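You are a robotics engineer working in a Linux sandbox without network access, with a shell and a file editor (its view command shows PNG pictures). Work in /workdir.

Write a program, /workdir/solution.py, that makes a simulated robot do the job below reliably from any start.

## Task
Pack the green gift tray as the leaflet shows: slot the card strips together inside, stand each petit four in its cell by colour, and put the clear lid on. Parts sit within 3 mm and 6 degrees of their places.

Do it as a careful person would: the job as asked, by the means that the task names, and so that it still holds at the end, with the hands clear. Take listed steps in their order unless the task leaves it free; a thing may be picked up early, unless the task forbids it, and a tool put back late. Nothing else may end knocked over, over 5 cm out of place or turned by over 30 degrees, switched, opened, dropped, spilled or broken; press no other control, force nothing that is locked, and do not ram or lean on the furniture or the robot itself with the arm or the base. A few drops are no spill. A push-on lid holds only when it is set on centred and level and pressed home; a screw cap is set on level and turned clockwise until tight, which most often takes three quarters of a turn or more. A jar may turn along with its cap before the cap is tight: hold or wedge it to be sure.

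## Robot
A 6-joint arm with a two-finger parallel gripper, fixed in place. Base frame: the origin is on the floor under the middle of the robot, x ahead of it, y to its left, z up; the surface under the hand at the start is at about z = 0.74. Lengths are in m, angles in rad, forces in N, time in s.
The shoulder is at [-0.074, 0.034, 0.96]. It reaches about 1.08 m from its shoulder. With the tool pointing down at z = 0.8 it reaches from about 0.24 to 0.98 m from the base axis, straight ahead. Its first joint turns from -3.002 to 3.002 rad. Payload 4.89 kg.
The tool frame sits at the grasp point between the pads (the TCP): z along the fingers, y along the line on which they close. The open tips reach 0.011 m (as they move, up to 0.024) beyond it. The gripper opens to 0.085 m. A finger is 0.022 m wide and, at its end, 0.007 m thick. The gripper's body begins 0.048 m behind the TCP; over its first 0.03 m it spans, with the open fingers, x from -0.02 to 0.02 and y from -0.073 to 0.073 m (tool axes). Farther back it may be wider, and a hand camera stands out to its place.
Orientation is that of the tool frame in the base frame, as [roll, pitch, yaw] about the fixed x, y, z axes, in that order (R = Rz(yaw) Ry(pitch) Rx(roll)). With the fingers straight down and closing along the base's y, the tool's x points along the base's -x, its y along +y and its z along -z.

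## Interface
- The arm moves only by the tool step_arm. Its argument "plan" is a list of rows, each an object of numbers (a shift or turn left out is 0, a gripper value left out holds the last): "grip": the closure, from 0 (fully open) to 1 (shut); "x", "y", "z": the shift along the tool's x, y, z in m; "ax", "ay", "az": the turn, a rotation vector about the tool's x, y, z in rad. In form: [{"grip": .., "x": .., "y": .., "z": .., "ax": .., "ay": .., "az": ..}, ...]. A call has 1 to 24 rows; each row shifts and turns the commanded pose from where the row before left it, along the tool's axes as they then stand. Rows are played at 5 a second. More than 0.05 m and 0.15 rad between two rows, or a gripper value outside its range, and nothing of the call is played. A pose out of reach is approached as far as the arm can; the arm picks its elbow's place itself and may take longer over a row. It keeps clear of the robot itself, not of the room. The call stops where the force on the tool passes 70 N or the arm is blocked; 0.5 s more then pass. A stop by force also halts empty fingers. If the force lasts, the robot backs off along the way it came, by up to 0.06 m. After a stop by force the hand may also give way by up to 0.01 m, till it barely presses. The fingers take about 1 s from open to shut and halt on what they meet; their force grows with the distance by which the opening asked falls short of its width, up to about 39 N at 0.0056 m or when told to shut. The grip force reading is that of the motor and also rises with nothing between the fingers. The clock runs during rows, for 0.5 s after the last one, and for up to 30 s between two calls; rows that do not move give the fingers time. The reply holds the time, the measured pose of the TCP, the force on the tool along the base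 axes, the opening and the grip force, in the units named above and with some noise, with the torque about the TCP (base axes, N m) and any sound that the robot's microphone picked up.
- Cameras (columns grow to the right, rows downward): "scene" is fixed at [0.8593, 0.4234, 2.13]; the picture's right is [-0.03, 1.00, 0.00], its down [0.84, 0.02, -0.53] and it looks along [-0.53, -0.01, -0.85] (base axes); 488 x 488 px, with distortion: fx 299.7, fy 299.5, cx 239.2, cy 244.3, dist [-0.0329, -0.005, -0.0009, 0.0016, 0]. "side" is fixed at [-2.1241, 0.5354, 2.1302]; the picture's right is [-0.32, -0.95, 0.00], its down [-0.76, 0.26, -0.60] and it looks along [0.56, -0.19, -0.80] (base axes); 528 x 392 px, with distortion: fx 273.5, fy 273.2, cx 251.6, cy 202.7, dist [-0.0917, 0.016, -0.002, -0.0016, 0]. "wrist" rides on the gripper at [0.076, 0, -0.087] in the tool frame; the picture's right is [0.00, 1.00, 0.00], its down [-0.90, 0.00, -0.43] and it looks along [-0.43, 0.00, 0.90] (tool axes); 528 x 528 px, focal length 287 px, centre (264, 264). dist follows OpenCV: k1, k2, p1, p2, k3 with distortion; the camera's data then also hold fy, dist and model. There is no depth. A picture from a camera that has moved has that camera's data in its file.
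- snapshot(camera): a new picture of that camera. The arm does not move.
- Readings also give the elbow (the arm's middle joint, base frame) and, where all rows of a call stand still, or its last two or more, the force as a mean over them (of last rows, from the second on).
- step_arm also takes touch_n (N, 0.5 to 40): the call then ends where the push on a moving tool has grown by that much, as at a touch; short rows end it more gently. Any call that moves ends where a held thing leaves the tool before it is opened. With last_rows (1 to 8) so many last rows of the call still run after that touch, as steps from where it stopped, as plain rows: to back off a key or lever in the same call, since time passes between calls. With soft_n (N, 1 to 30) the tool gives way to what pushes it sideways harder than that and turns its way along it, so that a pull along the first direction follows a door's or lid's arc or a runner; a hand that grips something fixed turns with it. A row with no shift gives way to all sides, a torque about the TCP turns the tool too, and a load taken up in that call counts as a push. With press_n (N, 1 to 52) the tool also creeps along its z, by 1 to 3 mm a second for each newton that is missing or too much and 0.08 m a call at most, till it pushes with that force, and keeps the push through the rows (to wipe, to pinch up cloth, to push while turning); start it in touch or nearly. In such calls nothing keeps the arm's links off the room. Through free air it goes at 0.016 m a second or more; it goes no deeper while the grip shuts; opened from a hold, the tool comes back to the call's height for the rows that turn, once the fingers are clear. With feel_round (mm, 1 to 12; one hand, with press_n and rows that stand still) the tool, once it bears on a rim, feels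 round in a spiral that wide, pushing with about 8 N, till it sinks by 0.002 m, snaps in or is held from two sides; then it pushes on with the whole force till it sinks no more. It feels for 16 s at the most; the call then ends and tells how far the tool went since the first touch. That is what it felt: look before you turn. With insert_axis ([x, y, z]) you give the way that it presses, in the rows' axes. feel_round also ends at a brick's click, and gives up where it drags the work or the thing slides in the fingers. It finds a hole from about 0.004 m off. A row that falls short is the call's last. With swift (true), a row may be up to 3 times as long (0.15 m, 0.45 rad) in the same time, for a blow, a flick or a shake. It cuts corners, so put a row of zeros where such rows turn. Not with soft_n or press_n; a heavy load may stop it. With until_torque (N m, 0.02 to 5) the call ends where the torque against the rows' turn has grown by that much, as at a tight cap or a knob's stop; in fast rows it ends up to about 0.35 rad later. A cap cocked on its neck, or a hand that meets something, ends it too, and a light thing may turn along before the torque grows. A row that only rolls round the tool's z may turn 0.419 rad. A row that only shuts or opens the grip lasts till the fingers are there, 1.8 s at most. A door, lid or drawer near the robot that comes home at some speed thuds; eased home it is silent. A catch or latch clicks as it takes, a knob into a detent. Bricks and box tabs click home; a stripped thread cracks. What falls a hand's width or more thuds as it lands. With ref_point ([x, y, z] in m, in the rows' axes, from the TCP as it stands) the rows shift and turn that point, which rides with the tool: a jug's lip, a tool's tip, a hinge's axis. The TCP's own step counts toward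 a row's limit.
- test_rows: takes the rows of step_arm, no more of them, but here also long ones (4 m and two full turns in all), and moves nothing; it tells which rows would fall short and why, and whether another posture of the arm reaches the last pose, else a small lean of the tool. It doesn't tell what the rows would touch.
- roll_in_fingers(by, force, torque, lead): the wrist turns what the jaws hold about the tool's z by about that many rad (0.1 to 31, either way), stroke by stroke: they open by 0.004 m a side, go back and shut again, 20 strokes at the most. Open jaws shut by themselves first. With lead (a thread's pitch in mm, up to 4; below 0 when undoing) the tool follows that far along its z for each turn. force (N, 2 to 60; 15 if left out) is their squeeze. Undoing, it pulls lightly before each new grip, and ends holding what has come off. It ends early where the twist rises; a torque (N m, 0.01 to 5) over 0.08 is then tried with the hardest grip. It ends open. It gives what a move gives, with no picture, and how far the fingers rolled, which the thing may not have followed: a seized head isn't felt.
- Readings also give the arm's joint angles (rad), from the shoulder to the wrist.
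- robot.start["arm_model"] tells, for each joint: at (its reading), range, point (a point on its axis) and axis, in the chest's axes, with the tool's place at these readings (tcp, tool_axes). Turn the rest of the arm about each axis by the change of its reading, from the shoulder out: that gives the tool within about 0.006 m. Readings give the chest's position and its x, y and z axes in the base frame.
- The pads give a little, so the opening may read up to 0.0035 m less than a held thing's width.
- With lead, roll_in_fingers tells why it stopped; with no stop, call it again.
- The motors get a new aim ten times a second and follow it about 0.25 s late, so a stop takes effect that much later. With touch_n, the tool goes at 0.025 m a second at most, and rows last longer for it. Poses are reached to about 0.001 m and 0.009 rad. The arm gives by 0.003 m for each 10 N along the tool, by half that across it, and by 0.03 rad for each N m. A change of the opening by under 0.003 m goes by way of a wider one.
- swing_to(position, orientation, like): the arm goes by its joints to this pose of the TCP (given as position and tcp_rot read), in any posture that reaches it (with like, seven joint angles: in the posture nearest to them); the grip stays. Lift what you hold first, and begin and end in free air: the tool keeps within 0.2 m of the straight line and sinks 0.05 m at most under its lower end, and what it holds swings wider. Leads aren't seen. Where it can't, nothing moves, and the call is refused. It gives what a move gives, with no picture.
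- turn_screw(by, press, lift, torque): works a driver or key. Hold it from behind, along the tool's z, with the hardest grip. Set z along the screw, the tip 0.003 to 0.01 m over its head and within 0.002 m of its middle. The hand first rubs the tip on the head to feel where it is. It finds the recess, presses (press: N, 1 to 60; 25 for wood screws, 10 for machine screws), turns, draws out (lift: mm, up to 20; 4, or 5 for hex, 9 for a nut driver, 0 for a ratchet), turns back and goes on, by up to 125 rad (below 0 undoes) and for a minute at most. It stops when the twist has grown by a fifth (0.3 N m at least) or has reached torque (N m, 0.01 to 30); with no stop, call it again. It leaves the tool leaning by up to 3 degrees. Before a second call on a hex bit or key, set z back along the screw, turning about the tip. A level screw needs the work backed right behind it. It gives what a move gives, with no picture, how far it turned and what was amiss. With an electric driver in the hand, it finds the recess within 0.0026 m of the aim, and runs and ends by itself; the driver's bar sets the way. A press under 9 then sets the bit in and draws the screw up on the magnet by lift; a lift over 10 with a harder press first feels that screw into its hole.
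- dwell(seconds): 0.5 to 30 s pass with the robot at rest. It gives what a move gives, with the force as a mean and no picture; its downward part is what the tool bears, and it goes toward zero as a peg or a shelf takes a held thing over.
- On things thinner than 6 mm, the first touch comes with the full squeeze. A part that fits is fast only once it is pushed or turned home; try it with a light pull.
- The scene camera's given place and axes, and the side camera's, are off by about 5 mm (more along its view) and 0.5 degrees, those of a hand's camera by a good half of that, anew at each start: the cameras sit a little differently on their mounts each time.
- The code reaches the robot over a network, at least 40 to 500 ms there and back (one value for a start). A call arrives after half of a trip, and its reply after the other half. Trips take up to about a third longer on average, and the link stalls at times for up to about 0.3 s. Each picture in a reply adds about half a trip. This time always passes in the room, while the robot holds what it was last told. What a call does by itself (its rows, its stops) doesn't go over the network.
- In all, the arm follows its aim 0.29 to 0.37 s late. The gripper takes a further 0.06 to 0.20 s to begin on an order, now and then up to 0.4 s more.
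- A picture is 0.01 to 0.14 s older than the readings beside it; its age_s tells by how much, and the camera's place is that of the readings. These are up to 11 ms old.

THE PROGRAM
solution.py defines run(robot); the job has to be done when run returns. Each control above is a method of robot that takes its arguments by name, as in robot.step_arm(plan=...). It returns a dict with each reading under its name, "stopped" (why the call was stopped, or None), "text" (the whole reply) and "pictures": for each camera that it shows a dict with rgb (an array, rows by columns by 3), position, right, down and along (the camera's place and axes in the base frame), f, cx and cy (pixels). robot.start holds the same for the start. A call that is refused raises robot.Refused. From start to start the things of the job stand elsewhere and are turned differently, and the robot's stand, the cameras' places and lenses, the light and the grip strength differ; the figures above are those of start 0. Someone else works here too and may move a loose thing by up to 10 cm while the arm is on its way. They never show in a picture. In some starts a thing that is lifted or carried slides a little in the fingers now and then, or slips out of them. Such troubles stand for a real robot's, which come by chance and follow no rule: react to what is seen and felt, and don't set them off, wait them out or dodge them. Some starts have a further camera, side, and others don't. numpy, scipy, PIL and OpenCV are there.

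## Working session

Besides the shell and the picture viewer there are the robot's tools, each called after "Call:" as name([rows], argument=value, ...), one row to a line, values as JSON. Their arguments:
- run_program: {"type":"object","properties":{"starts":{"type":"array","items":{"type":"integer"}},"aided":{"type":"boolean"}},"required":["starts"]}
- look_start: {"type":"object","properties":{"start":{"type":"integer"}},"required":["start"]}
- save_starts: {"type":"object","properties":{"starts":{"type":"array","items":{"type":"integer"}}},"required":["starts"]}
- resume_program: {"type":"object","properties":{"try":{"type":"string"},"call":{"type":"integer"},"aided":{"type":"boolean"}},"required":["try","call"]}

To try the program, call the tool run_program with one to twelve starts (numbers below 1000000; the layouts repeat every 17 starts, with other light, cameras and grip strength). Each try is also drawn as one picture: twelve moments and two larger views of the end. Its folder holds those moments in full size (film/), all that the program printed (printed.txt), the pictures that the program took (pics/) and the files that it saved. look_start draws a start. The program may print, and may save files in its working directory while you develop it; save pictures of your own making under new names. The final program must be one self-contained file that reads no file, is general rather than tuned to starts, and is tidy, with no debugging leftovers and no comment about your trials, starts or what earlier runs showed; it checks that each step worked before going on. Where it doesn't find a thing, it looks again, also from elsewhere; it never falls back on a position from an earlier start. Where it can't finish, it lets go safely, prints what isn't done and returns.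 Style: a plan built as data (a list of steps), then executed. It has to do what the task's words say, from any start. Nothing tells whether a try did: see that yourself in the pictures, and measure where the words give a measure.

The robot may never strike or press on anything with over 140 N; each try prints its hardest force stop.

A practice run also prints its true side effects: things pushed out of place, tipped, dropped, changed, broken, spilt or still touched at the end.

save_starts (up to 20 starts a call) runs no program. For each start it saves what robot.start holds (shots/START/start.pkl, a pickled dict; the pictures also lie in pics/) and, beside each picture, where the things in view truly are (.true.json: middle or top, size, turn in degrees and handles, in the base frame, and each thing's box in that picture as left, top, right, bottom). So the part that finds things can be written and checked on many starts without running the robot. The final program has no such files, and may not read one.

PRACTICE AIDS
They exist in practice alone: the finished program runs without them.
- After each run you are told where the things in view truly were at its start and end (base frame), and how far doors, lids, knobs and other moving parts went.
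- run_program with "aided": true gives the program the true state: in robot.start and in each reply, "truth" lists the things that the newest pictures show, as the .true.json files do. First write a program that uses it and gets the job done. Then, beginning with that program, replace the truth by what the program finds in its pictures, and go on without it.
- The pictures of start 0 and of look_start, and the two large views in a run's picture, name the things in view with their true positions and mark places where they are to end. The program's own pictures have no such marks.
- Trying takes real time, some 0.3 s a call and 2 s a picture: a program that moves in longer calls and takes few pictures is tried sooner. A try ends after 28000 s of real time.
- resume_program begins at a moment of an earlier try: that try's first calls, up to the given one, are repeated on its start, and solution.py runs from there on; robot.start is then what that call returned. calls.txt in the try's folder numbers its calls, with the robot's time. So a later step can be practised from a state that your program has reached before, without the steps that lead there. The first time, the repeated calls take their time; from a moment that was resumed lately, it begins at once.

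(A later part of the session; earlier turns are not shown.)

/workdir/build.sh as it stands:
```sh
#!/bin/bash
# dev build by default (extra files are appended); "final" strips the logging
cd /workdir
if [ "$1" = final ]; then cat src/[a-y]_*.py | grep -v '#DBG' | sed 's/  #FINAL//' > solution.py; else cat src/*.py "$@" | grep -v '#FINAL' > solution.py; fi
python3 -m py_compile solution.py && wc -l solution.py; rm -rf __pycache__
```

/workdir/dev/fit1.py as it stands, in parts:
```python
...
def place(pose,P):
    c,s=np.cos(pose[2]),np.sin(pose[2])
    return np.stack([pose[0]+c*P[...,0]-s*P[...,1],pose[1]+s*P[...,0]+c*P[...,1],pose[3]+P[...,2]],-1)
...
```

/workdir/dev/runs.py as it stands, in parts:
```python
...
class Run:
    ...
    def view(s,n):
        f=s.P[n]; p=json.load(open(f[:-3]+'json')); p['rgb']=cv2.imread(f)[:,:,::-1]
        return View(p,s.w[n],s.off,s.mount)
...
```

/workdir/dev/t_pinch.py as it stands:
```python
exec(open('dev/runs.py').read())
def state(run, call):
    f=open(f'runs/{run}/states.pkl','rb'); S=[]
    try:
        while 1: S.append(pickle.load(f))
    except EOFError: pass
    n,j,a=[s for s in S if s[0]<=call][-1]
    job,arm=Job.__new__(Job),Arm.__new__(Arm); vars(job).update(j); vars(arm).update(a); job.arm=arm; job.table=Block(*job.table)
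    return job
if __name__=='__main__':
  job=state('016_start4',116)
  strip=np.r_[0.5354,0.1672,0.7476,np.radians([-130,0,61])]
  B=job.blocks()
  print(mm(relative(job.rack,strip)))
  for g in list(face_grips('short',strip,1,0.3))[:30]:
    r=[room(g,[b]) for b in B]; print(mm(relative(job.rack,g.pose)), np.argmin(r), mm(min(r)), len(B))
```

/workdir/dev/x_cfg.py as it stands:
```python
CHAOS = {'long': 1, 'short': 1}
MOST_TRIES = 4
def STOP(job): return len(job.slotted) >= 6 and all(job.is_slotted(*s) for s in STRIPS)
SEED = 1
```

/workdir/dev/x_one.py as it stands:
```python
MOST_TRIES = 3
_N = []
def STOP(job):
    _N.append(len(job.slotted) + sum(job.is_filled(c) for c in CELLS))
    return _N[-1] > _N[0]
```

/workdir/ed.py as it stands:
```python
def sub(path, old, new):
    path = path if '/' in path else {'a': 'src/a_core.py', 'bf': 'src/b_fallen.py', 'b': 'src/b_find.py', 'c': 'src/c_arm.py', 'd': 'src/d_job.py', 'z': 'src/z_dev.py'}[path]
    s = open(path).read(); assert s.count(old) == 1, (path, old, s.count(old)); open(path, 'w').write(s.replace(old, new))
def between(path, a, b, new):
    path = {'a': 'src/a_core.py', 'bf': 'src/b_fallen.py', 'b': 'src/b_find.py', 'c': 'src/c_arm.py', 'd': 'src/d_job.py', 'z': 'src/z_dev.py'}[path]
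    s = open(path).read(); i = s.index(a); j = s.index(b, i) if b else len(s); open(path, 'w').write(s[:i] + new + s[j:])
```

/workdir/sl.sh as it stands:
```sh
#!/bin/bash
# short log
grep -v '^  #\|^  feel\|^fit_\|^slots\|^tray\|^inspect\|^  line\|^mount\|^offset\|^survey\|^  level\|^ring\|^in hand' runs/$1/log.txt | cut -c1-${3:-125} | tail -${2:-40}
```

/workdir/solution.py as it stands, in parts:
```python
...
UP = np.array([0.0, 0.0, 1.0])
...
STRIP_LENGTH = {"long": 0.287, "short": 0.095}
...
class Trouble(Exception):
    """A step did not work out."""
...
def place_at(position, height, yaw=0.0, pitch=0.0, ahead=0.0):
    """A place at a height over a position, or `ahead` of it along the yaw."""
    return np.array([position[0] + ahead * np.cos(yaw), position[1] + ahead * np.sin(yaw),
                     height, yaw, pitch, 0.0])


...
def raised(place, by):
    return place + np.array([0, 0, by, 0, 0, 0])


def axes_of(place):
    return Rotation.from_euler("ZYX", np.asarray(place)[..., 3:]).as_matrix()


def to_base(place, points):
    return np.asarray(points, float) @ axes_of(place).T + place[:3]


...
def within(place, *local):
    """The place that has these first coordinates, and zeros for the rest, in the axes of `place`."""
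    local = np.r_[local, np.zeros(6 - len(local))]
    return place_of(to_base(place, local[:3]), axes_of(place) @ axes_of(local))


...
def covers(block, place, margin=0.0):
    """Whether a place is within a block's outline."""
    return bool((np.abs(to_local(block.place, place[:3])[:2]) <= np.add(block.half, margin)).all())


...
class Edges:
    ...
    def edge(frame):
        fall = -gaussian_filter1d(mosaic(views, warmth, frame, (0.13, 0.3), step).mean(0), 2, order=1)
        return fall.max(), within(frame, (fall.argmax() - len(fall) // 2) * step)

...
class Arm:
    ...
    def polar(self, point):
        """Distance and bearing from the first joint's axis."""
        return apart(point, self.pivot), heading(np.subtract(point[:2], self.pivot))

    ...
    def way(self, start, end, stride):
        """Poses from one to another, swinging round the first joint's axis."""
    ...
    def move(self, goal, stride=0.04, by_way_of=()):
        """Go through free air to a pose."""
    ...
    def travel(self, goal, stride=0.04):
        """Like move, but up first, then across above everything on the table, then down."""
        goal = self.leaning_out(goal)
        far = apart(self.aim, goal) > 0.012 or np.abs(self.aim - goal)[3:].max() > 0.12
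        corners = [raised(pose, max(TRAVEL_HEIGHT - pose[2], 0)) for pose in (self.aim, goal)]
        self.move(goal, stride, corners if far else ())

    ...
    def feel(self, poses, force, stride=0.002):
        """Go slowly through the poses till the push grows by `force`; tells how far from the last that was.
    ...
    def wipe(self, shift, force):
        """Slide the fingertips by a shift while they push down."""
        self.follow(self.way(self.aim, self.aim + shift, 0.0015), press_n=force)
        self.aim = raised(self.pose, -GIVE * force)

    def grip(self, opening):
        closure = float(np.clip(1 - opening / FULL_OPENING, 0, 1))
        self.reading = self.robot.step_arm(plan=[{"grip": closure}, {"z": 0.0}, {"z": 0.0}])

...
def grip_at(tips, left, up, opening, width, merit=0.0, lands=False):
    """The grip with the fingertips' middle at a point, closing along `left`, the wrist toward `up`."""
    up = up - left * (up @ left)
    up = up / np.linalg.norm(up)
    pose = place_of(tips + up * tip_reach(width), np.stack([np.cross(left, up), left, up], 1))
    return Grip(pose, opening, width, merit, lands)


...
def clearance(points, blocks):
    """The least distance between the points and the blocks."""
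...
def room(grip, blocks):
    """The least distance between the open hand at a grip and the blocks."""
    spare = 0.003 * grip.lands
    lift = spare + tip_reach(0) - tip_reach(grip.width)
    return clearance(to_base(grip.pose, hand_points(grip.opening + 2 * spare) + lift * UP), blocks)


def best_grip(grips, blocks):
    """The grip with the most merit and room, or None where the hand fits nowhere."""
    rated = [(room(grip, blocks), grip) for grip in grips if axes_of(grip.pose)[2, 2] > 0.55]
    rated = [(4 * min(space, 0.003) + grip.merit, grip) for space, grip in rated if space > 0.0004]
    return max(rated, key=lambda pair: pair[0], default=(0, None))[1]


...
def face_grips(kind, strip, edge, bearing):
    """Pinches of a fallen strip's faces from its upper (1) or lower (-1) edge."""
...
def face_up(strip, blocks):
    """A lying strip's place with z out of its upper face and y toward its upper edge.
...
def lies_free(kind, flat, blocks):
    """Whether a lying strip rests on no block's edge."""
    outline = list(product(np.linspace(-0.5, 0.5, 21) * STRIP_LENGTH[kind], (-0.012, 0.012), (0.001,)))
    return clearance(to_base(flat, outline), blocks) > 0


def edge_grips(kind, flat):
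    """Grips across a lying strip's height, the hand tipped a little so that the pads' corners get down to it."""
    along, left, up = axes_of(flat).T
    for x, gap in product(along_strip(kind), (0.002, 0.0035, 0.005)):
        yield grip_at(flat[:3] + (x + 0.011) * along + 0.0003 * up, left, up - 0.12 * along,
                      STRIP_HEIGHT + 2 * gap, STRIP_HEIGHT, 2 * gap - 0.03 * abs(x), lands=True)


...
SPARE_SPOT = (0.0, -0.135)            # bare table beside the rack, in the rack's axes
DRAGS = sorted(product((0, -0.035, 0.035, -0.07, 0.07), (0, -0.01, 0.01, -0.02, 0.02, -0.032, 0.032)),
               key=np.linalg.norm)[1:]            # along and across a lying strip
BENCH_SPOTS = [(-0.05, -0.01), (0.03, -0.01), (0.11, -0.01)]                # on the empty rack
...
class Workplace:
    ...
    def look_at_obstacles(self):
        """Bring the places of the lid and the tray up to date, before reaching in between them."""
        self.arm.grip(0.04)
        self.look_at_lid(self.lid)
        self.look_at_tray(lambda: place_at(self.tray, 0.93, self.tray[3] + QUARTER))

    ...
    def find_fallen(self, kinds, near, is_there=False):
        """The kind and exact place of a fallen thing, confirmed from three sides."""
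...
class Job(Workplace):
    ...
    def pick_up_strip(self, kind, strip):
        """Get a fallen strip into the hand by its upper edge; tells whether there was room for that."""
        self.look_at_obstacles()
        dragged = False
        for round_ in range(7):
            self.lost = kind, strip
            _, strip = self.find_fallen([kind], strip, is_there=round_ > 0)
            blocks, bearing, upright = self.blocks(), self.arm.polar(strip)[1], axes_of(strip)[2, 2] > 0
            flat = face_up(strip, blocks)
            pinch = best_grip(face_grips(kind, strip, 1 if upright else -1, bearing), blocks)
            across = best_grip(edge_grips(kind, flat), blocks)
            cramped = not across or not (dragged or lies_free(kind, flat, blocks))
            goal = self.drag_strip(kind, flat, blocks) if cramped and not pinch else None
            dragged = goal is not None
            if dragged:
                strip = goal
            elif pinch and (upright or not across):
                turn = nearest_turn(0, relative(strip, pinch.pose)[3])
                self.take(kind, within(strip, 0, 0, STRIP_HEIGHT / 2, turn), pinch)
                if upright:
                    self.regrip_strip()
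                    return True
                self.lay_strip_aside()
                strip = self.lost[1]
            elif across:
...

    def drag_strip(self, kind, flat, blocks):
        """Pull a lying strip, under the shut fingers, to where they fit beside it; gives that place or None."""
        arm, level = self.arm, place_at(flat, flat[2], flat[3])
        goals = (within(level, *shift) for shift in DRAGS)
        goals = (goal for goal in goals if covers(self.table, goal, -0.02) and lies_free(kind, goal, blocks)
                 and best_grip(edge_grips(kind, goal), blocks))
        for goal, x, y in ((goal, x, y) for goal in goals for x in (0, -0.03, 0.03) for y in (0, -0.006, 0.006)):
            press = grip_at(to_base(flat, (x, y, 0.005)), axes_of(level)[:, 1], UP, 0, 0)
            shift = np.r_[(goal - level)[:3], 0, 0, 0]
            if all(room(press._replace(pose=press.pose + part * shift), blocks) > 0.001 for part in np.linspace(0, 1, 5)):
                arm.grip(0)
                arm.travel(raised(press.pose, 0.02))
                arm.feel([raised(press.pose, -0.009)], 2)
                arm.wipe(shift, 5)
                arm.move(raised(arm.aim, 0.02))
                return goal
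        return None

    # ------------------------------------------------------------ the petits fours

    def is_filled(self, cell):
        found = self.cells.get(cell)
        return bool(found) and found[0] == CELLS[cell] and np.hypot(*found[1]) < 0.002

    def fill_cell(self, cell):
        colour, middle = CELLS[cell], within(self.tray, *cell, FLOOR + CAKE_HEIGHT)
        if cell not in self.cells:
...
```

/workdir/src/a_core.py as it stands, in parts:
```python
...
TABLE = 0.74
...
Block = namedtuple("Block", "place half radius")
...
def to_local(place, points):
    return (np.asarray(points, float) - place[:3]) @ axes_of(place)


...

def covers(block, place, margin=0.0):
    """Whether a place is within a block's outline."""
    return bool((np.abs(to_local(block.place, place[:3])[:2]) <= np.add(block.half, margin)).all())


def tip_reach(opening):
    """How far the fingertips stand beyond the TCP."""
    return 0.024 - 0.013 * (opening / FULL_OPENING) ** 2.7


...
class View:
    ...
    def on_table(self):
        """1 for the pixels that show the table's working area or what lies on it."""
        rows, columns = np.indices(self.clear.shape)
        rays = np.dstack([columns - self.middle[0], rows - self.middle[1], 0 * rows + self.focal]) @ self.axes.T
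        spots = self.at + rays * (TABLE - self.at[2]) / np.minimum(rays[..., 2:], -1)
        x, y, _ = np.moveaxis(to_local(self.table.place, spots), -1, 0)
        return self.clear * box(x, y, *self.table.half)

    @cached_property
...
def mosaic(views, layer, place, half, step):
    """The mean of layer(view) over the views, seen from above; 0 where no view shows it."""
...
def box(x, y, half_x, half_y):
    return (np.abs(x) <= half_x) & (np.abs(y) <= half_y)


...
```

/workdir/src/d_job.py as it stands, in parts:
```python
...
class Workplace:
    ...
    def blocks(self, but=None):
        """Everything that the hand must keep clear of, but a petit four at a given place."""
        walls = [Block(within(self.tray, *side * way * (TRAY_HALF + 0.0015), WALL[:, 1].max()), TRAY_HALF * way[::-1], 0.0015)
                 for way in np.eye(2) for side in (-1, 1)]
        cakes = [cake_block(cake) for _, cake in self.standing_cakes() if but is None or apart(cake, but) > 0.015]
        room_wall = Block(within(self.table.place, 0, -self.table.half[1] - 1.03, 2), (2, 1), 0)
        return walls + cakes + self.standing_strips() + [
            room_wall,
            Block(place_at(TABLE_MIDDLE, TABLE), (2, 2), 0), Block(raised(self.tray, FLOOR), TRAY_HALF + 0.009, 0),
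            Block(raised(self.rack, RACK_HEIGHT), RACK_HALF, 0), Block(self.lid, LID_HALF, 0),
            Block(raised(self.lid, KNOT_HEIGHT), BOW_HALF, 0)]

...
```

```bash
cd /workdir && for r in 026_start7 027_start8; do ./sl.sh $r 14 120 | head -7; grep -n "'touch_n': 2}" -A3 runs/$r/log.txt | cut -c1-175 | head -4; done; grep -l "w 0.0 2" runs/*/log.txt | wc -l
```

```text
fit 3 short [623.6, -25.9, 740.0] [-138.0, -0.0, 89.0] up [-0.67, 0.74, 0.01] 0.2090191627278469
take short [629.6, -20.3, 763.6, 740.0, -119.2, 0.0] 0.03 left 11.4
TROUBLE the fingers met something on the way down
==== tidy
==== slot in the short strip at -96 mm
rack [651.5, 149.3, 738.0] ssss
fit 3 short [623.1, -26.0, 740.1] [-138.0, 2.0, 91.0] up [-0.67, 0.74, -0.02] 0.19015288365249158
33:  #163 t411.0 n14 {'touch_n': 2} [613.9, -17.5, 766.0] [-3.141, -0.002, -2.416] F [0.8, 0.1, -0.1] T [-0.02, 0.01, 0.0] w 0.0001 16.2 stopped in row 14: the force on the to
34-  #164 t412.5 n3  [613.9, -17.5, 765.9] [-3.14, -0.002, -2.416] F [-1.5, 0.4, 2.2] T [-0.01, -0.02, 0.02] w 0.0001 13.8 mean force: [-0.46, -0.06, 2.35]
35-  #165 t415.4 n9  [625.7, -31.4, 765.7] [-3.141, -0.002, -2.416] F [-0.9, 0.3, 3.3] T [0.01, 0.02, 0.03] w 0.0001 14.5 mean force: [-1.06, 0.76, 3.49]
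36-  #166 t416.9 n3  [625.4, -31.8, 783.3] [-3.14, -0.002, -2.416] F [0.2, 0.5, -0.3] T [0.0, 0.01, 0.0] w 0.0001 19.6 mean force: [-0.39, -0.2, 0.46]
fit 3 long [648.5, 102.9, 742.5] [-147.0, -0.0, 82.0] up [-0.54, 0.83, 0.14] 0.17052007587960402
take long [547.0, 32.1, 766.4, 565.1, -114.1, 142.2] 0.036 left 3.2
TROUBLE the fingers did not get the long one
==== tidy
==== slot in the long strip at 0 mm
rack [641.8, 219.4, 577.6] sssss
fit 3 long [660.4, 86.6, 740.0] [19.0, -0.0, -82.0] up [-0.32, 0.94, 0.15] 0.17848943468735948
73:  #116 t291.7 n15 {'touch_n': 2} [640.5, 92.8, 770.2] [2.382, 0.073, -2.641] F [0.4, 0.4, 0.8] T [0.03, 0.0, 0.02] w 0.0261 34.6 stopped in row 15: the force on the tool ch
74-set_down -3.1
75-  #117 t293.2 n3  [640.6, 92.5, 772.0] [2.382, 0.073, -2.641] F [0.6, 1.0, -0.1] T [0.0, 0.0, 0.02] w 0.0261 35.2 mean force: [0.03, -0.11, 0.05]
76-  #118 t294.6 n3  [640.5, 92.6, 772.2] [2.381, 0.073, -2.641] F [0.4, 0.9, 1.4] T [0.02, 0.03, -0.04] w 0.0314 0.1 mean force: [-0.15, 0.46, 0.72]
18
```

```bash
cd /workdir && python3 - <<'E'
from ed import *
sub('d','''DRAGS = sorted(product((0, -0.035, 0.035, -0.07, 0.07), (0, -0.01, 0.01, -0.02, 0.02, -0.032, 0.032)),
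               key=np.linalg.norm)[1:]            # along and across a lying strip''','''DRAGS = list(product(np.linspace(-0.12, 0.12, 9), np.linspace(-0.033, 0.033, 7)))    # along and across a strip''')
sub('d','''        goals = (within(level, *shift) for shift in DRAGS)
''','''        sideways = 1 if lies_free(kind, flat, blocks) else 15         # the fingers slip down a sloping strip
        goals = (within(level, x, y) for x, y in sorted(DRAGS, key=lambda way: np.hypot(way[0], sideways * way[1]))[1:])
''')
E
./build.sh dev/resume.py dev/x_one.py; sed -i 's/MOST_TRIES = 3/MOST_TRIES = 1/' solution.py
```

```text
1800 solution.py
```

Call:
resume_program(try="028_start8", call=310)

```text
start 8: the program ran to its end; ended at 865 s after 68 calls; force stops 0; side effects: none; picture: runs/032_start8/film.png
truly, at the start (base frame, m): green gift tray middle [0.488, 0.473, 0.752], turned -44.0 degrees; long card strip middle [0.677, 0.162, 0.759], turned 34.0 degrees; short card strip middle [0.55, 0.227, 0.759], turned 34.0 degrees; short card strip middle [0.572, 0.194, 0.759], turned 34.0 degrees; short card strip middle [0.594, 0.161, 0.759], turned 34.0 degrees; short card strip middle [0.666, 0.305, 0.759], turned 34.0 degrees; short card strip middle [0.688, 0.272, 0.759], turned 34.0 degrees; brown chocolate petit four middle [0.038, 0.607, 0.757], turned 174.0 degrees; pink raspberry petit four middle [0.092, 0.502, 0.757], turned -38.0 degrees; green pistachio petit four middle [0.177, 0.535, 0.761], turned 75.0 degrees; brown chocolate petit four middle [0.069, 0.727, 0.757], turned -40.0 degrees; pink raspberry petit four middle [0.122, 0.624, 0.761], turned -79.0 degrees; green pistachio petit four middle [0.244, 0.569, 0.761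], turned -45.0 degrees; green pistachio petit four middle [0.286, 0.612, 0.761], turned -45.0 degrees; pink raspberry petit four middle [0.244, 0.654, 0.761], turned -45.0 degrees; brown chocolate petit four middle [0.127, 0.802, 0.757], turned -160.0 degrees
truly, at the end (base frame, m): green gift tray middle [0.501, 0.487, 0.752], turned -40.0 degrees; long card strip middle [0.501, 0.487, 0.757], turned 140.0 degrees; short card strip middle [0.428, 0.549, 0.757], turned 50.0 degrees; short card strip middle [0.464, 0.518, 0.757], turned 50.0 degrees; short card strip middle [0.501, 0.487, 0.757], turned 49.0 degrees; short card strip middle [0.537, 0.457, 0.757], turned 49.0 degrees; short card strip middle [0.631, 0.391, 0.743], turned 52.0 degrees; brown chocolate petit four middle [0.038, 0.607, 0.757], turned 174.0 degrees; pink raspberry petit four middle [0.092, 0.502, 0.757], turned -38.0 degrees; green pistachio petit four middle [0.177, 0.535, 0.761], turned 75.0 degrees; brown chocolate petit four middle [0.069, 0.727, 0.757], turned -40.0 degrees; pink raspberry petit four middle [0.122, 0.624, 0.761], turned -79.0 degrees; green pistachio petit four middle [0.244, 0.569, 0.761], turned -45.0 degrees; green pistachio petit four middle [0.286, 0.612, 0.761], turned -45.0 degrees; pink raspberry petit four middle [0.244, 0.654, 0.761], turned -45.0 degrees; brown chocolate petit four middle [0.127, 0.802, 0.757], turned -160.0 degrees
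Not done: slot in the short strip at 96 mm; stand a brown petit four at (-24, 24) mm; stand a brown petit four
tries {}
```

```bash
cd /workdir && ./sl.sh 032_start8 30 150;  grep -n "press_n" runs/032_start8/log.txt | cut -c1-190 | head -8
```

```text
==== slot in the short strip at 96 mm
rack [641.7, 216.6, 591.0] 
lid [368.0, 341.0, 783.4, -785.4, 0.0, 0.0] [367.8, 339.0, 783.4, -791.7, 0.0, 0.0]
fit 3 short [611.2, 367.2, 741.0] [-135.0, 1.0, 88.0] up [-0.71, 0.7, 0.03] 0.14384051413558332
fit 3 short [611.0, 366.8, 745.2] [-135.0, -1.0, 72.0] up [-0.67, 0.67, 0.31] 0.16378268147215033
fit 3 short [720.3, 495.7, 785.2] [132.0, -16.0, 2.0] up [0.2, -0.18, 0.96] 0.03563507130355173
fit 3 short [727.4, 528.9, 777.3] [-51.0, 5.0, 171.0] up [-0.17, -0.03, -0.98] 0.0402939852244824
fit 3 short [629.5, 390.4, 742.0] [-129.0, -2.0, 88.0] up [-0.78, 0.63, 0.03] 0.18759445972889477
fit 3 short [629.9, 390.0, 742.1] [-129.0, 0.0, 85.0] up [-0.77, 0.63, 0.09] 0.17688398808527886
take short [657.9, 424.2, 764.6, 885.5, -119.4, 0.0] 0.036 left 25.8
TROUBLE the fingers met something on the way down
45:  #340 t753.1 n24 {'press_n': 5} [640.0, 386.5, 767.0] [3.14, -0.005, -2.353] F [-2.3, -1.8, 5.9] T [-0.03, 0.08, 0.02] w 0.0001 26.5 
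46:  #341 t758.6 n24 {'press_n': 5} [665.5, 412.4, 766.1] [3.14, -0.003, -2.353] F [-0.2, -1.1, 3.7] T [-0.1, 0.03, 0.04] w 0.0001 25.8 
47:  #342 t764.1 n24 {'press_n': 5} [690.9, 437.5, 763.8] [3.14, -0.002, -2.353] F [-2.5, -2.5, 5.3] T [-0.04, 0.04, -0.02] w 0.0001 26.0 
48:  #343 t766.6 n9 {'press_n': 5} [700.5, 447.2, 764.0] [3.14, -0.003, -2.353] F [-2.0, -2.1, 5.5] T [0.0, 0.02, 0.0] w 0.0001 26.0 
```

```bash
cd /workdir && python3 - <<'E'
from ed import *
sub('d','''DRAGS = list(product(np.linspace(-0.12, 0.12, 9), np.linspace(-0.033, 0.033, 7)))    # along and across a strip''',
'''SHIFTS = sorted(product(np.arange(-4, 5) * 0.03, np.arange(-3, 4) * 0.011), key=np.linalg.norm)[1:]   # of a lying strip''')
between('d','    def drag_strip(','    # ------------------------------------------------------------ the petits','''    def shift_strip(self, kind, flat, blocks):
        """Slide a lying strip with the shut fingers to where they fit beside it; gives that place or None."""
        arm, level = self.arm, place_at(flat, flat[2], flat[3])
        for x, y in SHIFTS:
            goal = within(level, x, y)
            if not (covers(self.table, goal, -0.02) and lies_free(kind, goal, blocks)
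                    and best_grip(edge_grips(kind, goal), blocks)):
                continue
            # It is pushed from behind, or dragged from above unless it rests on an edge.
            holds = [(-np.sign(x) * (STRIP_LENGTH[kind] / 2 + 0.014), 0.001)] * (y == 0)
            holds += [(0, 0.004), (-0.03, 0.004), (0.03, 0.004)] * lies_free(kind, flat, blocks)
            shift = np.r_[(goal - level)[:3], 0, 0, 0]
            for (along, height), aside in product(holds, (0, -0.007, 0.007)):
                press = grip_at(to_base(flat, (along, aside, height)), axes_of(level)[:, 1], UP, 0, 0)
                if all(room(press._replace(pose=press.pose + part * shift), blocks) > 0.001 for part in np.linspace(0, 1, 7)):
                    arm.grip(0)
                    arm.travel(raised(press.pose, 0.02))
                    if not arm.feel([raised(press.pose, -0.009)], 2):
                        raise Trouble("the fallen strip is not where it seemed")
                    arm.wipe(shift, 3)
                    arm.move(raised(arm.aim, 0.02))
                    return goal
        return None

''')
sub('c','return clearance(to_base(flat, outline), blocks) > 0','return bool(clearance(to_base(flat, outline), blocks) > 0)')
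between('d','        self.look_at_obstacles()\n        dragged','            elif pinch and','''        shifted = False
        for round_ in range(7):
            self.lost = kind, strip
            if shifted or round_ == 0:
                self.look_at_obstacles()
            _, strip = self.find_fallen([kind], strip, is_there=round_ > 0)
            blocks, bearing, upright = self.blocks(), self.arm.polar(strip)[1], axes_of(strip)[2, 2] > 0
            flat = face_up(strip, blocks)
            pinch = best_grip(face_grips(kind, strip, 1 if upright else -1, bearing), blocks)
            across = best_grip(edge_grips(kind, flat), blocks)
            cramped = not pinch and not (across and (shifted or lies_free(kind, flat, blocks)))
            goal = self.shift_strip(kind, flat, blocks) if cramped else None
            shifted = goal is not None
            if shifted:
                strip = goal
''')
E
./build.sh dev/resume.py dev/x_one.py; sed -i 's/MOST_TRIES = 3/MOST_TRIES = 1/' solution.py
```

```text
1806 solution.py
```

Call:
resume_program(try="028_start8", call=310)

```text
start 8: the program ran to its end; ended at 740 s after 28 calls; force stops 0; side effects: none; picture: runs/033_start8/film.png
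truly, at the start (base frame, m): green gift tray middle [0.488, 0.473, 0.752], turned -44.0 degrees; long card strip middle [0.677, 0.162, 0.759], turned 34.0 degrees; short card strip middle [0.55, 0.227, 0.759], turned 34.0 degrees; short card strip middle [0.572, 0.194, 0.759], turned 34.0 degrees; short card strip middle [0.594, 0.161, 0.759], turned 34.0 degrees; short card strip middle [0.666, 0.305, 0.759], turned 34.0 degrees; short card strip middle [0.688, 0.272, 0.759], turned 34.0 degrees; brown chocolate petit four middle [0.038, 0.607, 0.757], turned 174.0 degrees; pink raspberry petit four middle [0.092, 0.502, 0.757], turned -38.0 degrees; green pistachio petit four middle [0.177, 0.535, 0.761], turned 75.0 degrees; brown chocolate petit four middle [0.069, 0.727, 0.757], turned -40.0 degrees; pink raspberry petit four middle [0.122, 0.624, 0.761], turned -79.0 degrees; green pistachio petit four middle [0.244, 0.569, 0.761], turned -45.0 degrees; green pistachio petit four middle [0.286, 0.612, 0.761], turned -45.0 degrees; pink raspberry petit four middle [0.244, 0.654, 0.761], turned -45.0 degrees; brown chocolate petit four middle [0.127, 0.802, 0.757], turned -160.0 degrees
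truly, at the end (base frame, m): green gift tray middle [0.494, 0.476, 0.752], turned -45.0 degrees; long card strip middle [0.494, 0.476, 0.757], turned 135.0 degrees; short card strip middle [0.426, 0.543, 0.757], turned 46.0 degrees; short card strip middle [0.46, 0.509, 0.757], turned 45.0 degrees; short card strip middle [0.493, 0.476, 0.757], turned 45.0 degrees; short card strip middle [0.528, 0.442, 0.757], turned 45.0 degrees; short card strip middle [0.611, 0.367, 0.744], turned 45.0 degrees; brown chocolate petit four middle [0.038, 0.607, 0.757], turned 174.0 degrees; pink raspberry petit four middle [0.092, 0.502, 0.757], turned -38.0 degrees; green pistachio petit four middle [0.177, 0.535, 0.761], turned 75.0 degrees; brown chocolate petit four middle [0.069, 0.727, 0.757], turned -40.0 degrees; pink raspberry petit four middle [0.122, 0.624, 0.761], turned -79.0 degrees; green pistachio petit four middle [0.244, 0.569, 0.761], turned -45.0 degrees; green pistachio petit four middle [0.286, 0.612, 0.761], turned -45.0 degrees; pink raspberry petit four middle [0.244, 0.654, 0.761], turned -45.0 degrees; brown chocolate petit four middle [0.127, 0.802, 0.757], turned -160.0 degrees
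Traceback (most recent call last):
  File "solution.py", line 1732, in run
    step.do(job, *step.arguments)
    ~~~~~~~^^^^^^^^^^^^^^^^^^^^^^
  File "solution.py", line 1316, in slot_strip
    self.take_strip(kind)
    ~~~~~~~~~~~~~~~^^^^^^
  File "solution.py", line 1341, in take_strip
    if len(strips) < wanted and self.pick_up_strip(kind, self.lost[1] if self.lost else self.rack):
                                ~~~~~~~~~~~~~~~~~~^^^^^^^^^^^^^^^^^^^^^^^^^^^^^^^^^^^^^^^^^^^^^^^^
  File "solution.py", line 1428, in pick_up_strip
    goal = self.shift_strip(kind, flat, blocks) if cramped else None
           ~~~~~~~~~~~~~~~~^^^^^^^^^^^^^^^^^^^^
  File "solution.py", line 1466, in shift_strip
    holds = [(-np.sign(x) * (STRIP_LENGTH[kind] / 2 + 0.014), 0.001)] * (y == 0)
            ~~~~~~~~~~~~~~~~~~~~~~~~~~~~~~~~~~~~~~~~~~~~~~~~~~~~~~~~~~^~~~~~~~~~
TypeError: can't multiply sequence by non-int of type 'numpy.bool'

Not done: slot in the short strip at 96 mm; stand a brown petit four at (-24, 24) mm; stand a brown petit four
tries {}
```

```bash
cd /workdir && ./sl.sh 033_start8 30 150;  grep -n "press_n" runs/033_start8/log.txt | cut -c1-190 | head -8
```

```text
==== slot in the short strip at 96 mm
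rack [641.7, 216.6, 591.0] 
lid [368.0, 341.0, 783.4, -785.4, 0.0, 0.0] [367.8, 339.0, 783.4, -790.7, 0.0, 0.0]
fit 3 short [610.9, 367.1, 742.3] [-135.0, 0.0, 89.0] up [-0.71, 0.71, 0.02] 0.14489792376644742
fit 3 short [611.1, 366.7, 745.1] [-135.0, -1.0, 73.0] up [-0.67, 0.68, 0.3] 0.1634602730934991
CRASH Traceback (most recent call last):
  File "solution.py", line 1732, in run
    step.do(job, *step.arguments)
    ~~~~~~~^^^^^^^^^^^^^^^^^^^^^^
  File "solution.py", line 1316, in slot_strip
    self.take_strip(kind)
    ~~~~~~~~~~~~~~~^^^^^^
  File "solution.py", line 1341, in take_strip
    if len(strips) < wanted and self.pick_up_strip(kind, self.lost[1] if self.lost else self.rack):
                                ~~~~~~~~~~~~~~~~~~^^^^^^^^^^^^^^^^^^^^^^^^^^^^^^^^^^^^^^^^^^^^^^^^
  File "solution.py", line 1428, in pick_up_strip
    goal = self.shift_strip(kind, flat, blocks) if cramped else None
           ~~~~~~~~~~~~~~~~^^^^^^^^^^^^^^^^^^^^
  File "solution.py", line 1466, in shift_strip
    holds = [(-np.sign(x) * (STRIP_LENGTH[kind] / 2 + 0.014), 0.001)] * (y == 0)
            ~~~~~~~~~~~~~~~~~~~~~~~~~~~~~~~~~~~~~~~~~~~~~~~~~~~~~~~~~~^~~~~~~~~~
TypeError: can't multiply sequence by non-int of type 'numpy.bool'
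```

```bash
cd /workdir && python3 - <<'E'
from ed import *
sub('d','''0.001)] * (y == 0)
            holds += [(0, 0.004), (-0.03, 0.004), (0.03, 0.004)] * lies_free(kind, flat, blocks)
''','''0.001)] if y == 0 else []
            holds += [(0, 0.004), (-0.03, 0.004), (0.03, 0.004)] if lies_free(kind, flat, blocks) else []
''')
sub('c','return bool(clearance(to_base(flat, outline), blocks) > 0)','return clearance(to_base(flat, outline), blocks) > 0')
E
./build.sh dev/resume.py dev/x_one.py; sed -i 's/MOST_TRIES = 3/MOST_TRIES = 1/' solution.py
```

```text
1806 solution.py
```

Call:
resume_program(try="028_start8", call=310)

```text
start 8: the program ran to its end; ended at 906 s after 93 calls; force stops 0; side effects: none; picture: runs/034_start8/film.png
truly, at the start (base frame, m): green gift tray middle [0.488, 0.473, 0.752], turned -44.0 degrees; long card strip middle [0.677, 0.162, 0.759], turned 34.0 degrees; short card strip middle [0.55, 0.227, 0.759], turned 34.0 degrees; short card strip middle [0.572, 0.194, 0.759], turned 34.0 degrees; short card strip middle [0.594, 0.161, 0.759], turned 34.0 degrees; short card strip middle [0.666, 0.305, 0.759], turned 34.0 degrees; short card strip middle [0.688, 0.272, 0.759], turned 34.0 degrees; brown chocolate petit four middle [0.038, 0.607, 0.757], turned 174.0 degrees; pink raspberry petit four middle [0.092, 0.502, 0.757], turned -38.0 degrees; green pistachio petit four middle [0.177, 0.535, 0.761], turned 75.0 degrees; brown chocolate petit four middle [0.069, 0.727, 0.757], turned -40.0 degrees; pink raspberry petit four middle [0.122, 0.624, 0.761], turned -79.0 degrees; green pistachio petit four middle [0.244, 0.569, 0.761], turned -45.0 degrees; green pistachio petit four middle [0.286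, 0.612, 0.761], turned -45.0 degrees; pink raspberry petit four middle [0.244, 0.654, 0.761], turned -45.0 degrees; brown chocolate petit four middle [0.127, 0.802, 0.757], turned -160.0 degrees
truly, at the end (base frame, m): green gift tray middle [0.495, 0.476, 0.752], turned -44.0 degrees; long card strip middle [0.495, 0.477, 0.757], turned 136.0 degrees; short card strip middle [0.426, 0.543, 0.757], turned 46.0 degrees; short card strip middle [0.461, 0.51, 0.757], turned 46.0 degrees; short card strip middle [0.495, 0.477, 0.757], turned 45.0 degrees; short card strip middle [0.529, 0.443, 0.757], turned 45.0 degrees; short card strip middle [0.564, 0.41, 0.757], turned 45.0 degrees; brown chocolate petit four middle [0.038, 0.607, 0.757], turned 174.0 degrees; pink raspberry petit four middle [0.092, 0.502, 0.757], turned -38.0 degrees; green pistachio petit four middle [0.177, 0.535, 0.761], turned 75.0 degrees; brown chocolate petit four middle [0.069, 0.727, 0.757], turned -40.0 degrees; pink raspberry petit four middle [0.122, 0.624, 0.761], turned -79.0 degrees; green pistachio petit four middle [0.244, 0.569, 0.761], turned -45.0 degrees; green pistachio petit four middle [0.286, 0.612, 0.761], turned -45.0 degrees; pink raspberry petit four middle [0.244, 0.654, 0.761], turned -45.0 degrees; brown chocolate petit four middle [0.127, 0.802, 0.757], turned -160.0 degrees
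tries {}
```

```bash
cd /workdir && ./sl.sh 034_start8 30 150;  grep -n "press_n" runs/034_start8/log.txt | cut -c1-190 | head -8
```

```text
==== slot in the short strip at 96 mm
rack [641.7, 216.6, 591.0] 
lid [368.0, 341.0, 783.4, -785.4, 0.0, 0.0] [367.7, 338.9, 783.4, -791.1, 0.0, 0.0]
fit 3 short [610.9, 366.9, 742.3] [45.0, -0.0, -85.0] up [-0.71, 0.7, 0.1] 0.14324863760055662
fit 3 short [610.8, 367.4, 740.4] [46.0, 1.0, -94.0] up [-0.72, 0.69, -0.07] 0.15701527659537776
lid [367.7, 338.9, 783.4, -785.4, 0.0, 0.0] [367.9, 338.8, 783.4, -791.8, 0.0, 0.0]
fit 3 short [696.8, 446.2, 740.7] [-134.0, 1.0, 92.0] up [-0.72, 0.7, -0.04] 0.18981273457239367
take short [702.5, 452.1, 764.6, 800.5, -119.4, 0.0] 0.036 left 2.6
set_down -1.0
fit 3 short [578.7, 61.7, 748.2] [-146.0, 1.0, 57.0] up [-0.48, 0.69, 0.55] 0.15831331897454673
take short [541.4, 51.5, 771.7, 596.2, -24.7, -394.0] 0.014 left 0.0
set_down -1.3
short_of 0.2
45:  #340 t753.6 n24 {'press_n': 3} [597.5, 343.2, 763.9] [3.136, 0.0, -2.346] F [-1.1, -1.9, 5.1] T [-0.03, 0.0, -0.01] w 0.0 25.7 
46:  #341 t759.1 n24 {'press_n': 3} [622.8, 368.3, 763.8] [3.136, 0.0, -2.346] F [-1.4, -1.0, 4.1] T [-0.03, 0.03, 0.02] w 0.0 25.6 
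47:  #342 t764.5 n24 {'press_n': 3} [648.0, 393.9, 763.9] [3.136, 0.0, -2.346] F [-0.1, -3.0, 3.7] T [-0.05, 0.04, -0.01] w 0.0 25.9 
48:  #343 t767.0 n9 {'press_n': 3} [656.5, 404.6, 763.9] [3.137, 0.0, -2.344] F [-1.5, -1.9, 2.2] T [-0.02, 0.01, 0.0] w 0.0 26.2 
```

```bash
cd /workdir && python3 - <<'E'
import json,glob
for f in glob.glob('shots/0/pics/*.true.json')[:3]:
    d=json.load(open(f)); d=d if isinstance(d,list) else d.get('things',d)
    print(f,sorted(set(x['name'] for x in d)))
E
cat > dev/t_easel.py <<'E'
__name__='x'
exec(open('dev/t_pinch.py').read())
ims=[]
for run in ['028_start8','028_start7','028_start10','028_start11','028_start12','028_start13','025_start5','025_start6','016_start1','016_start2','016_start3','016_start4']:
    R=Run(run); job=state(run,30); views=[R.view(n) for n in list(R.P)[:3]]
    pl=job.table.place.copy(); pl[2]=TABLE
    im=np.dstack([mosaic(views,lambda v:v.rgb[...,c],pl,(0.36,0.66),0.003) for c in (2,1,0)]).astype(np.uint8).copy()
    h,w=im.shape[:2]; hx,hy=np.array(job.table.half)/0.003
    cv2.rectangle(im,(int(w/2-hx),int(h/2-hy)),(int(w/2+hx),int(h/2+hy)),(0,0,255),1)
    ims.append(im[::-1])
cv2.imwrite('v/a.png',np.vstack([np.hstack(ims[:6]),np.hstack(ims[6:])]))
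E
python3 dev/t_easel.py
```

```text
shots/0/pics/000_wrist.true.json ['brown chocolate petit four', 'green gift tray', 'green pistachio petit four', 'long card strip', 'pink raspberry petit four', 'short card strip']
shots/0/pics/000_side.true.json ['brown chocolate petit four', 'green gift tray', 'green pistachio petit four', 'long card strip', 'pink raspberry petit four', 'short card strip']
shots/0/pics/000_scene.true.json ['brown chocolate petit four', 'green gift tray', 'green pistachio petit four', 'long card strip', 'pink raspberry petit four', 'short card strip']
```

View /workdir/v/a.png

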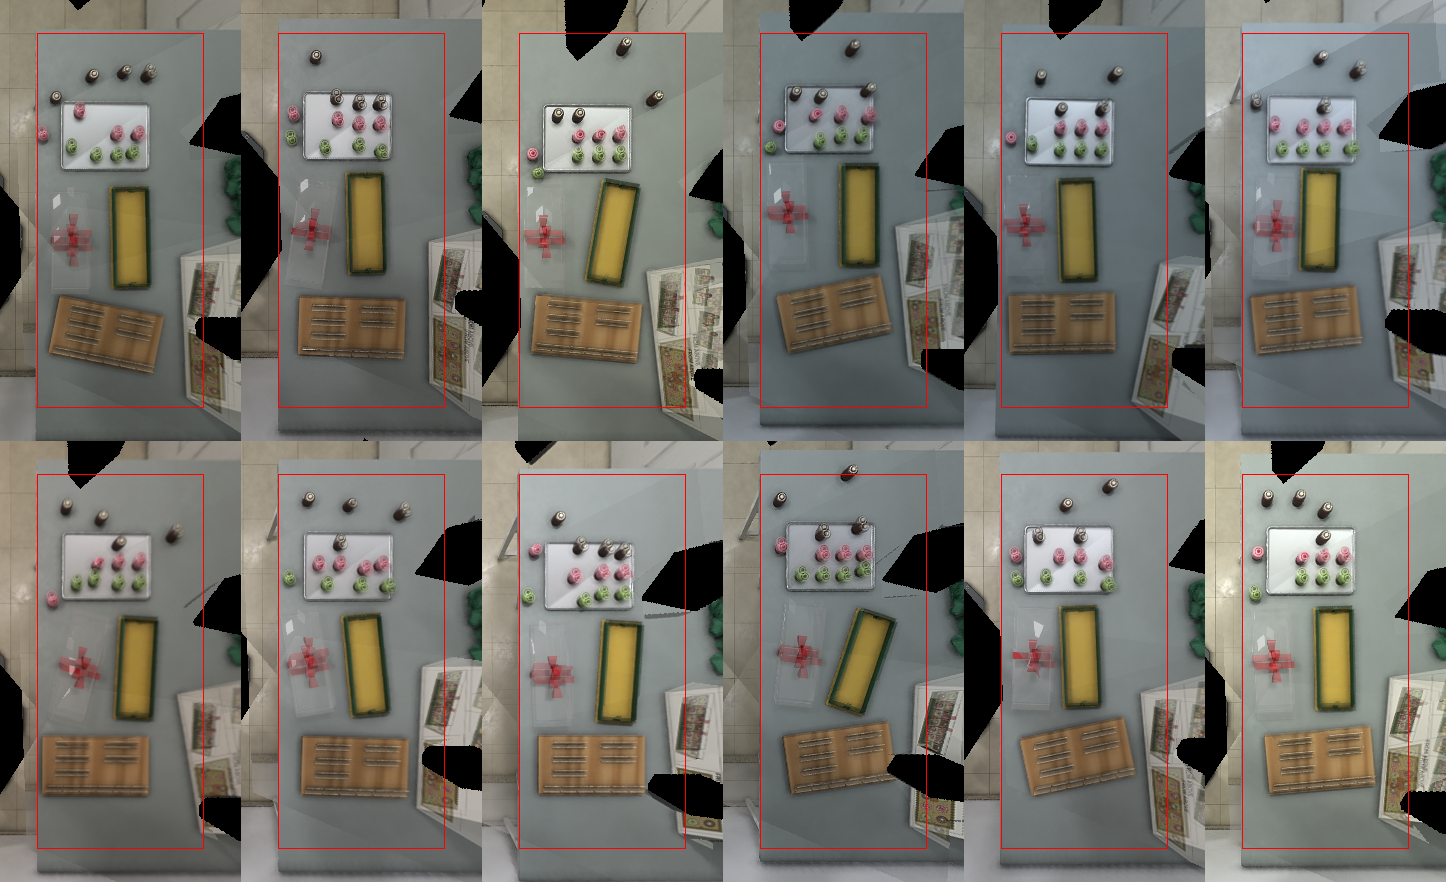

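```bash
cd /workdir && python3 - <<'E'
from ed import *
sub('a','''        x, y, _ = np.moveaxis(to_local(self.table.place, spots), -1, 0)
        return self.clear * box(x, y, *self.table.half)
''','''        return self.clear * (covers(self.table, spots) & ~covers(leaflet_stand(self.table), spots))
''')
between('a','def covers(','def tip_reach(','''def covers(block, points, margin=0.0):
    """Whether points, or a place, are within a block's outline."""
    return (np.abs(to_local(block.place, points[..., :3])[..., :2]) <= np.add(block.half, margin)).all(-1)


def leaflet_stand(table):
    """The far right corner of the table's working area, kept free for the stand that holds the leaflet."""
    return Block(within(table.place, 0.355, -0.3, 0.06), (0.2, 0.3), 0)


''')
sub('d','''            room_wall,
''','''            room_wall, leaflet_stand(self.table),
''')
E
grep -n "within(near_edge" src/b_find.py; sed -i 's/SEED = 1/SEED = 2/' dev/x_cfg.py; ./build.sh dev/x_cfg.py dev/x_chaos.py
```

```text
44:    return Block(within(near_edge, 0.252, -0.025), (0.25, 0.545), 0)
1841 solution.py
```

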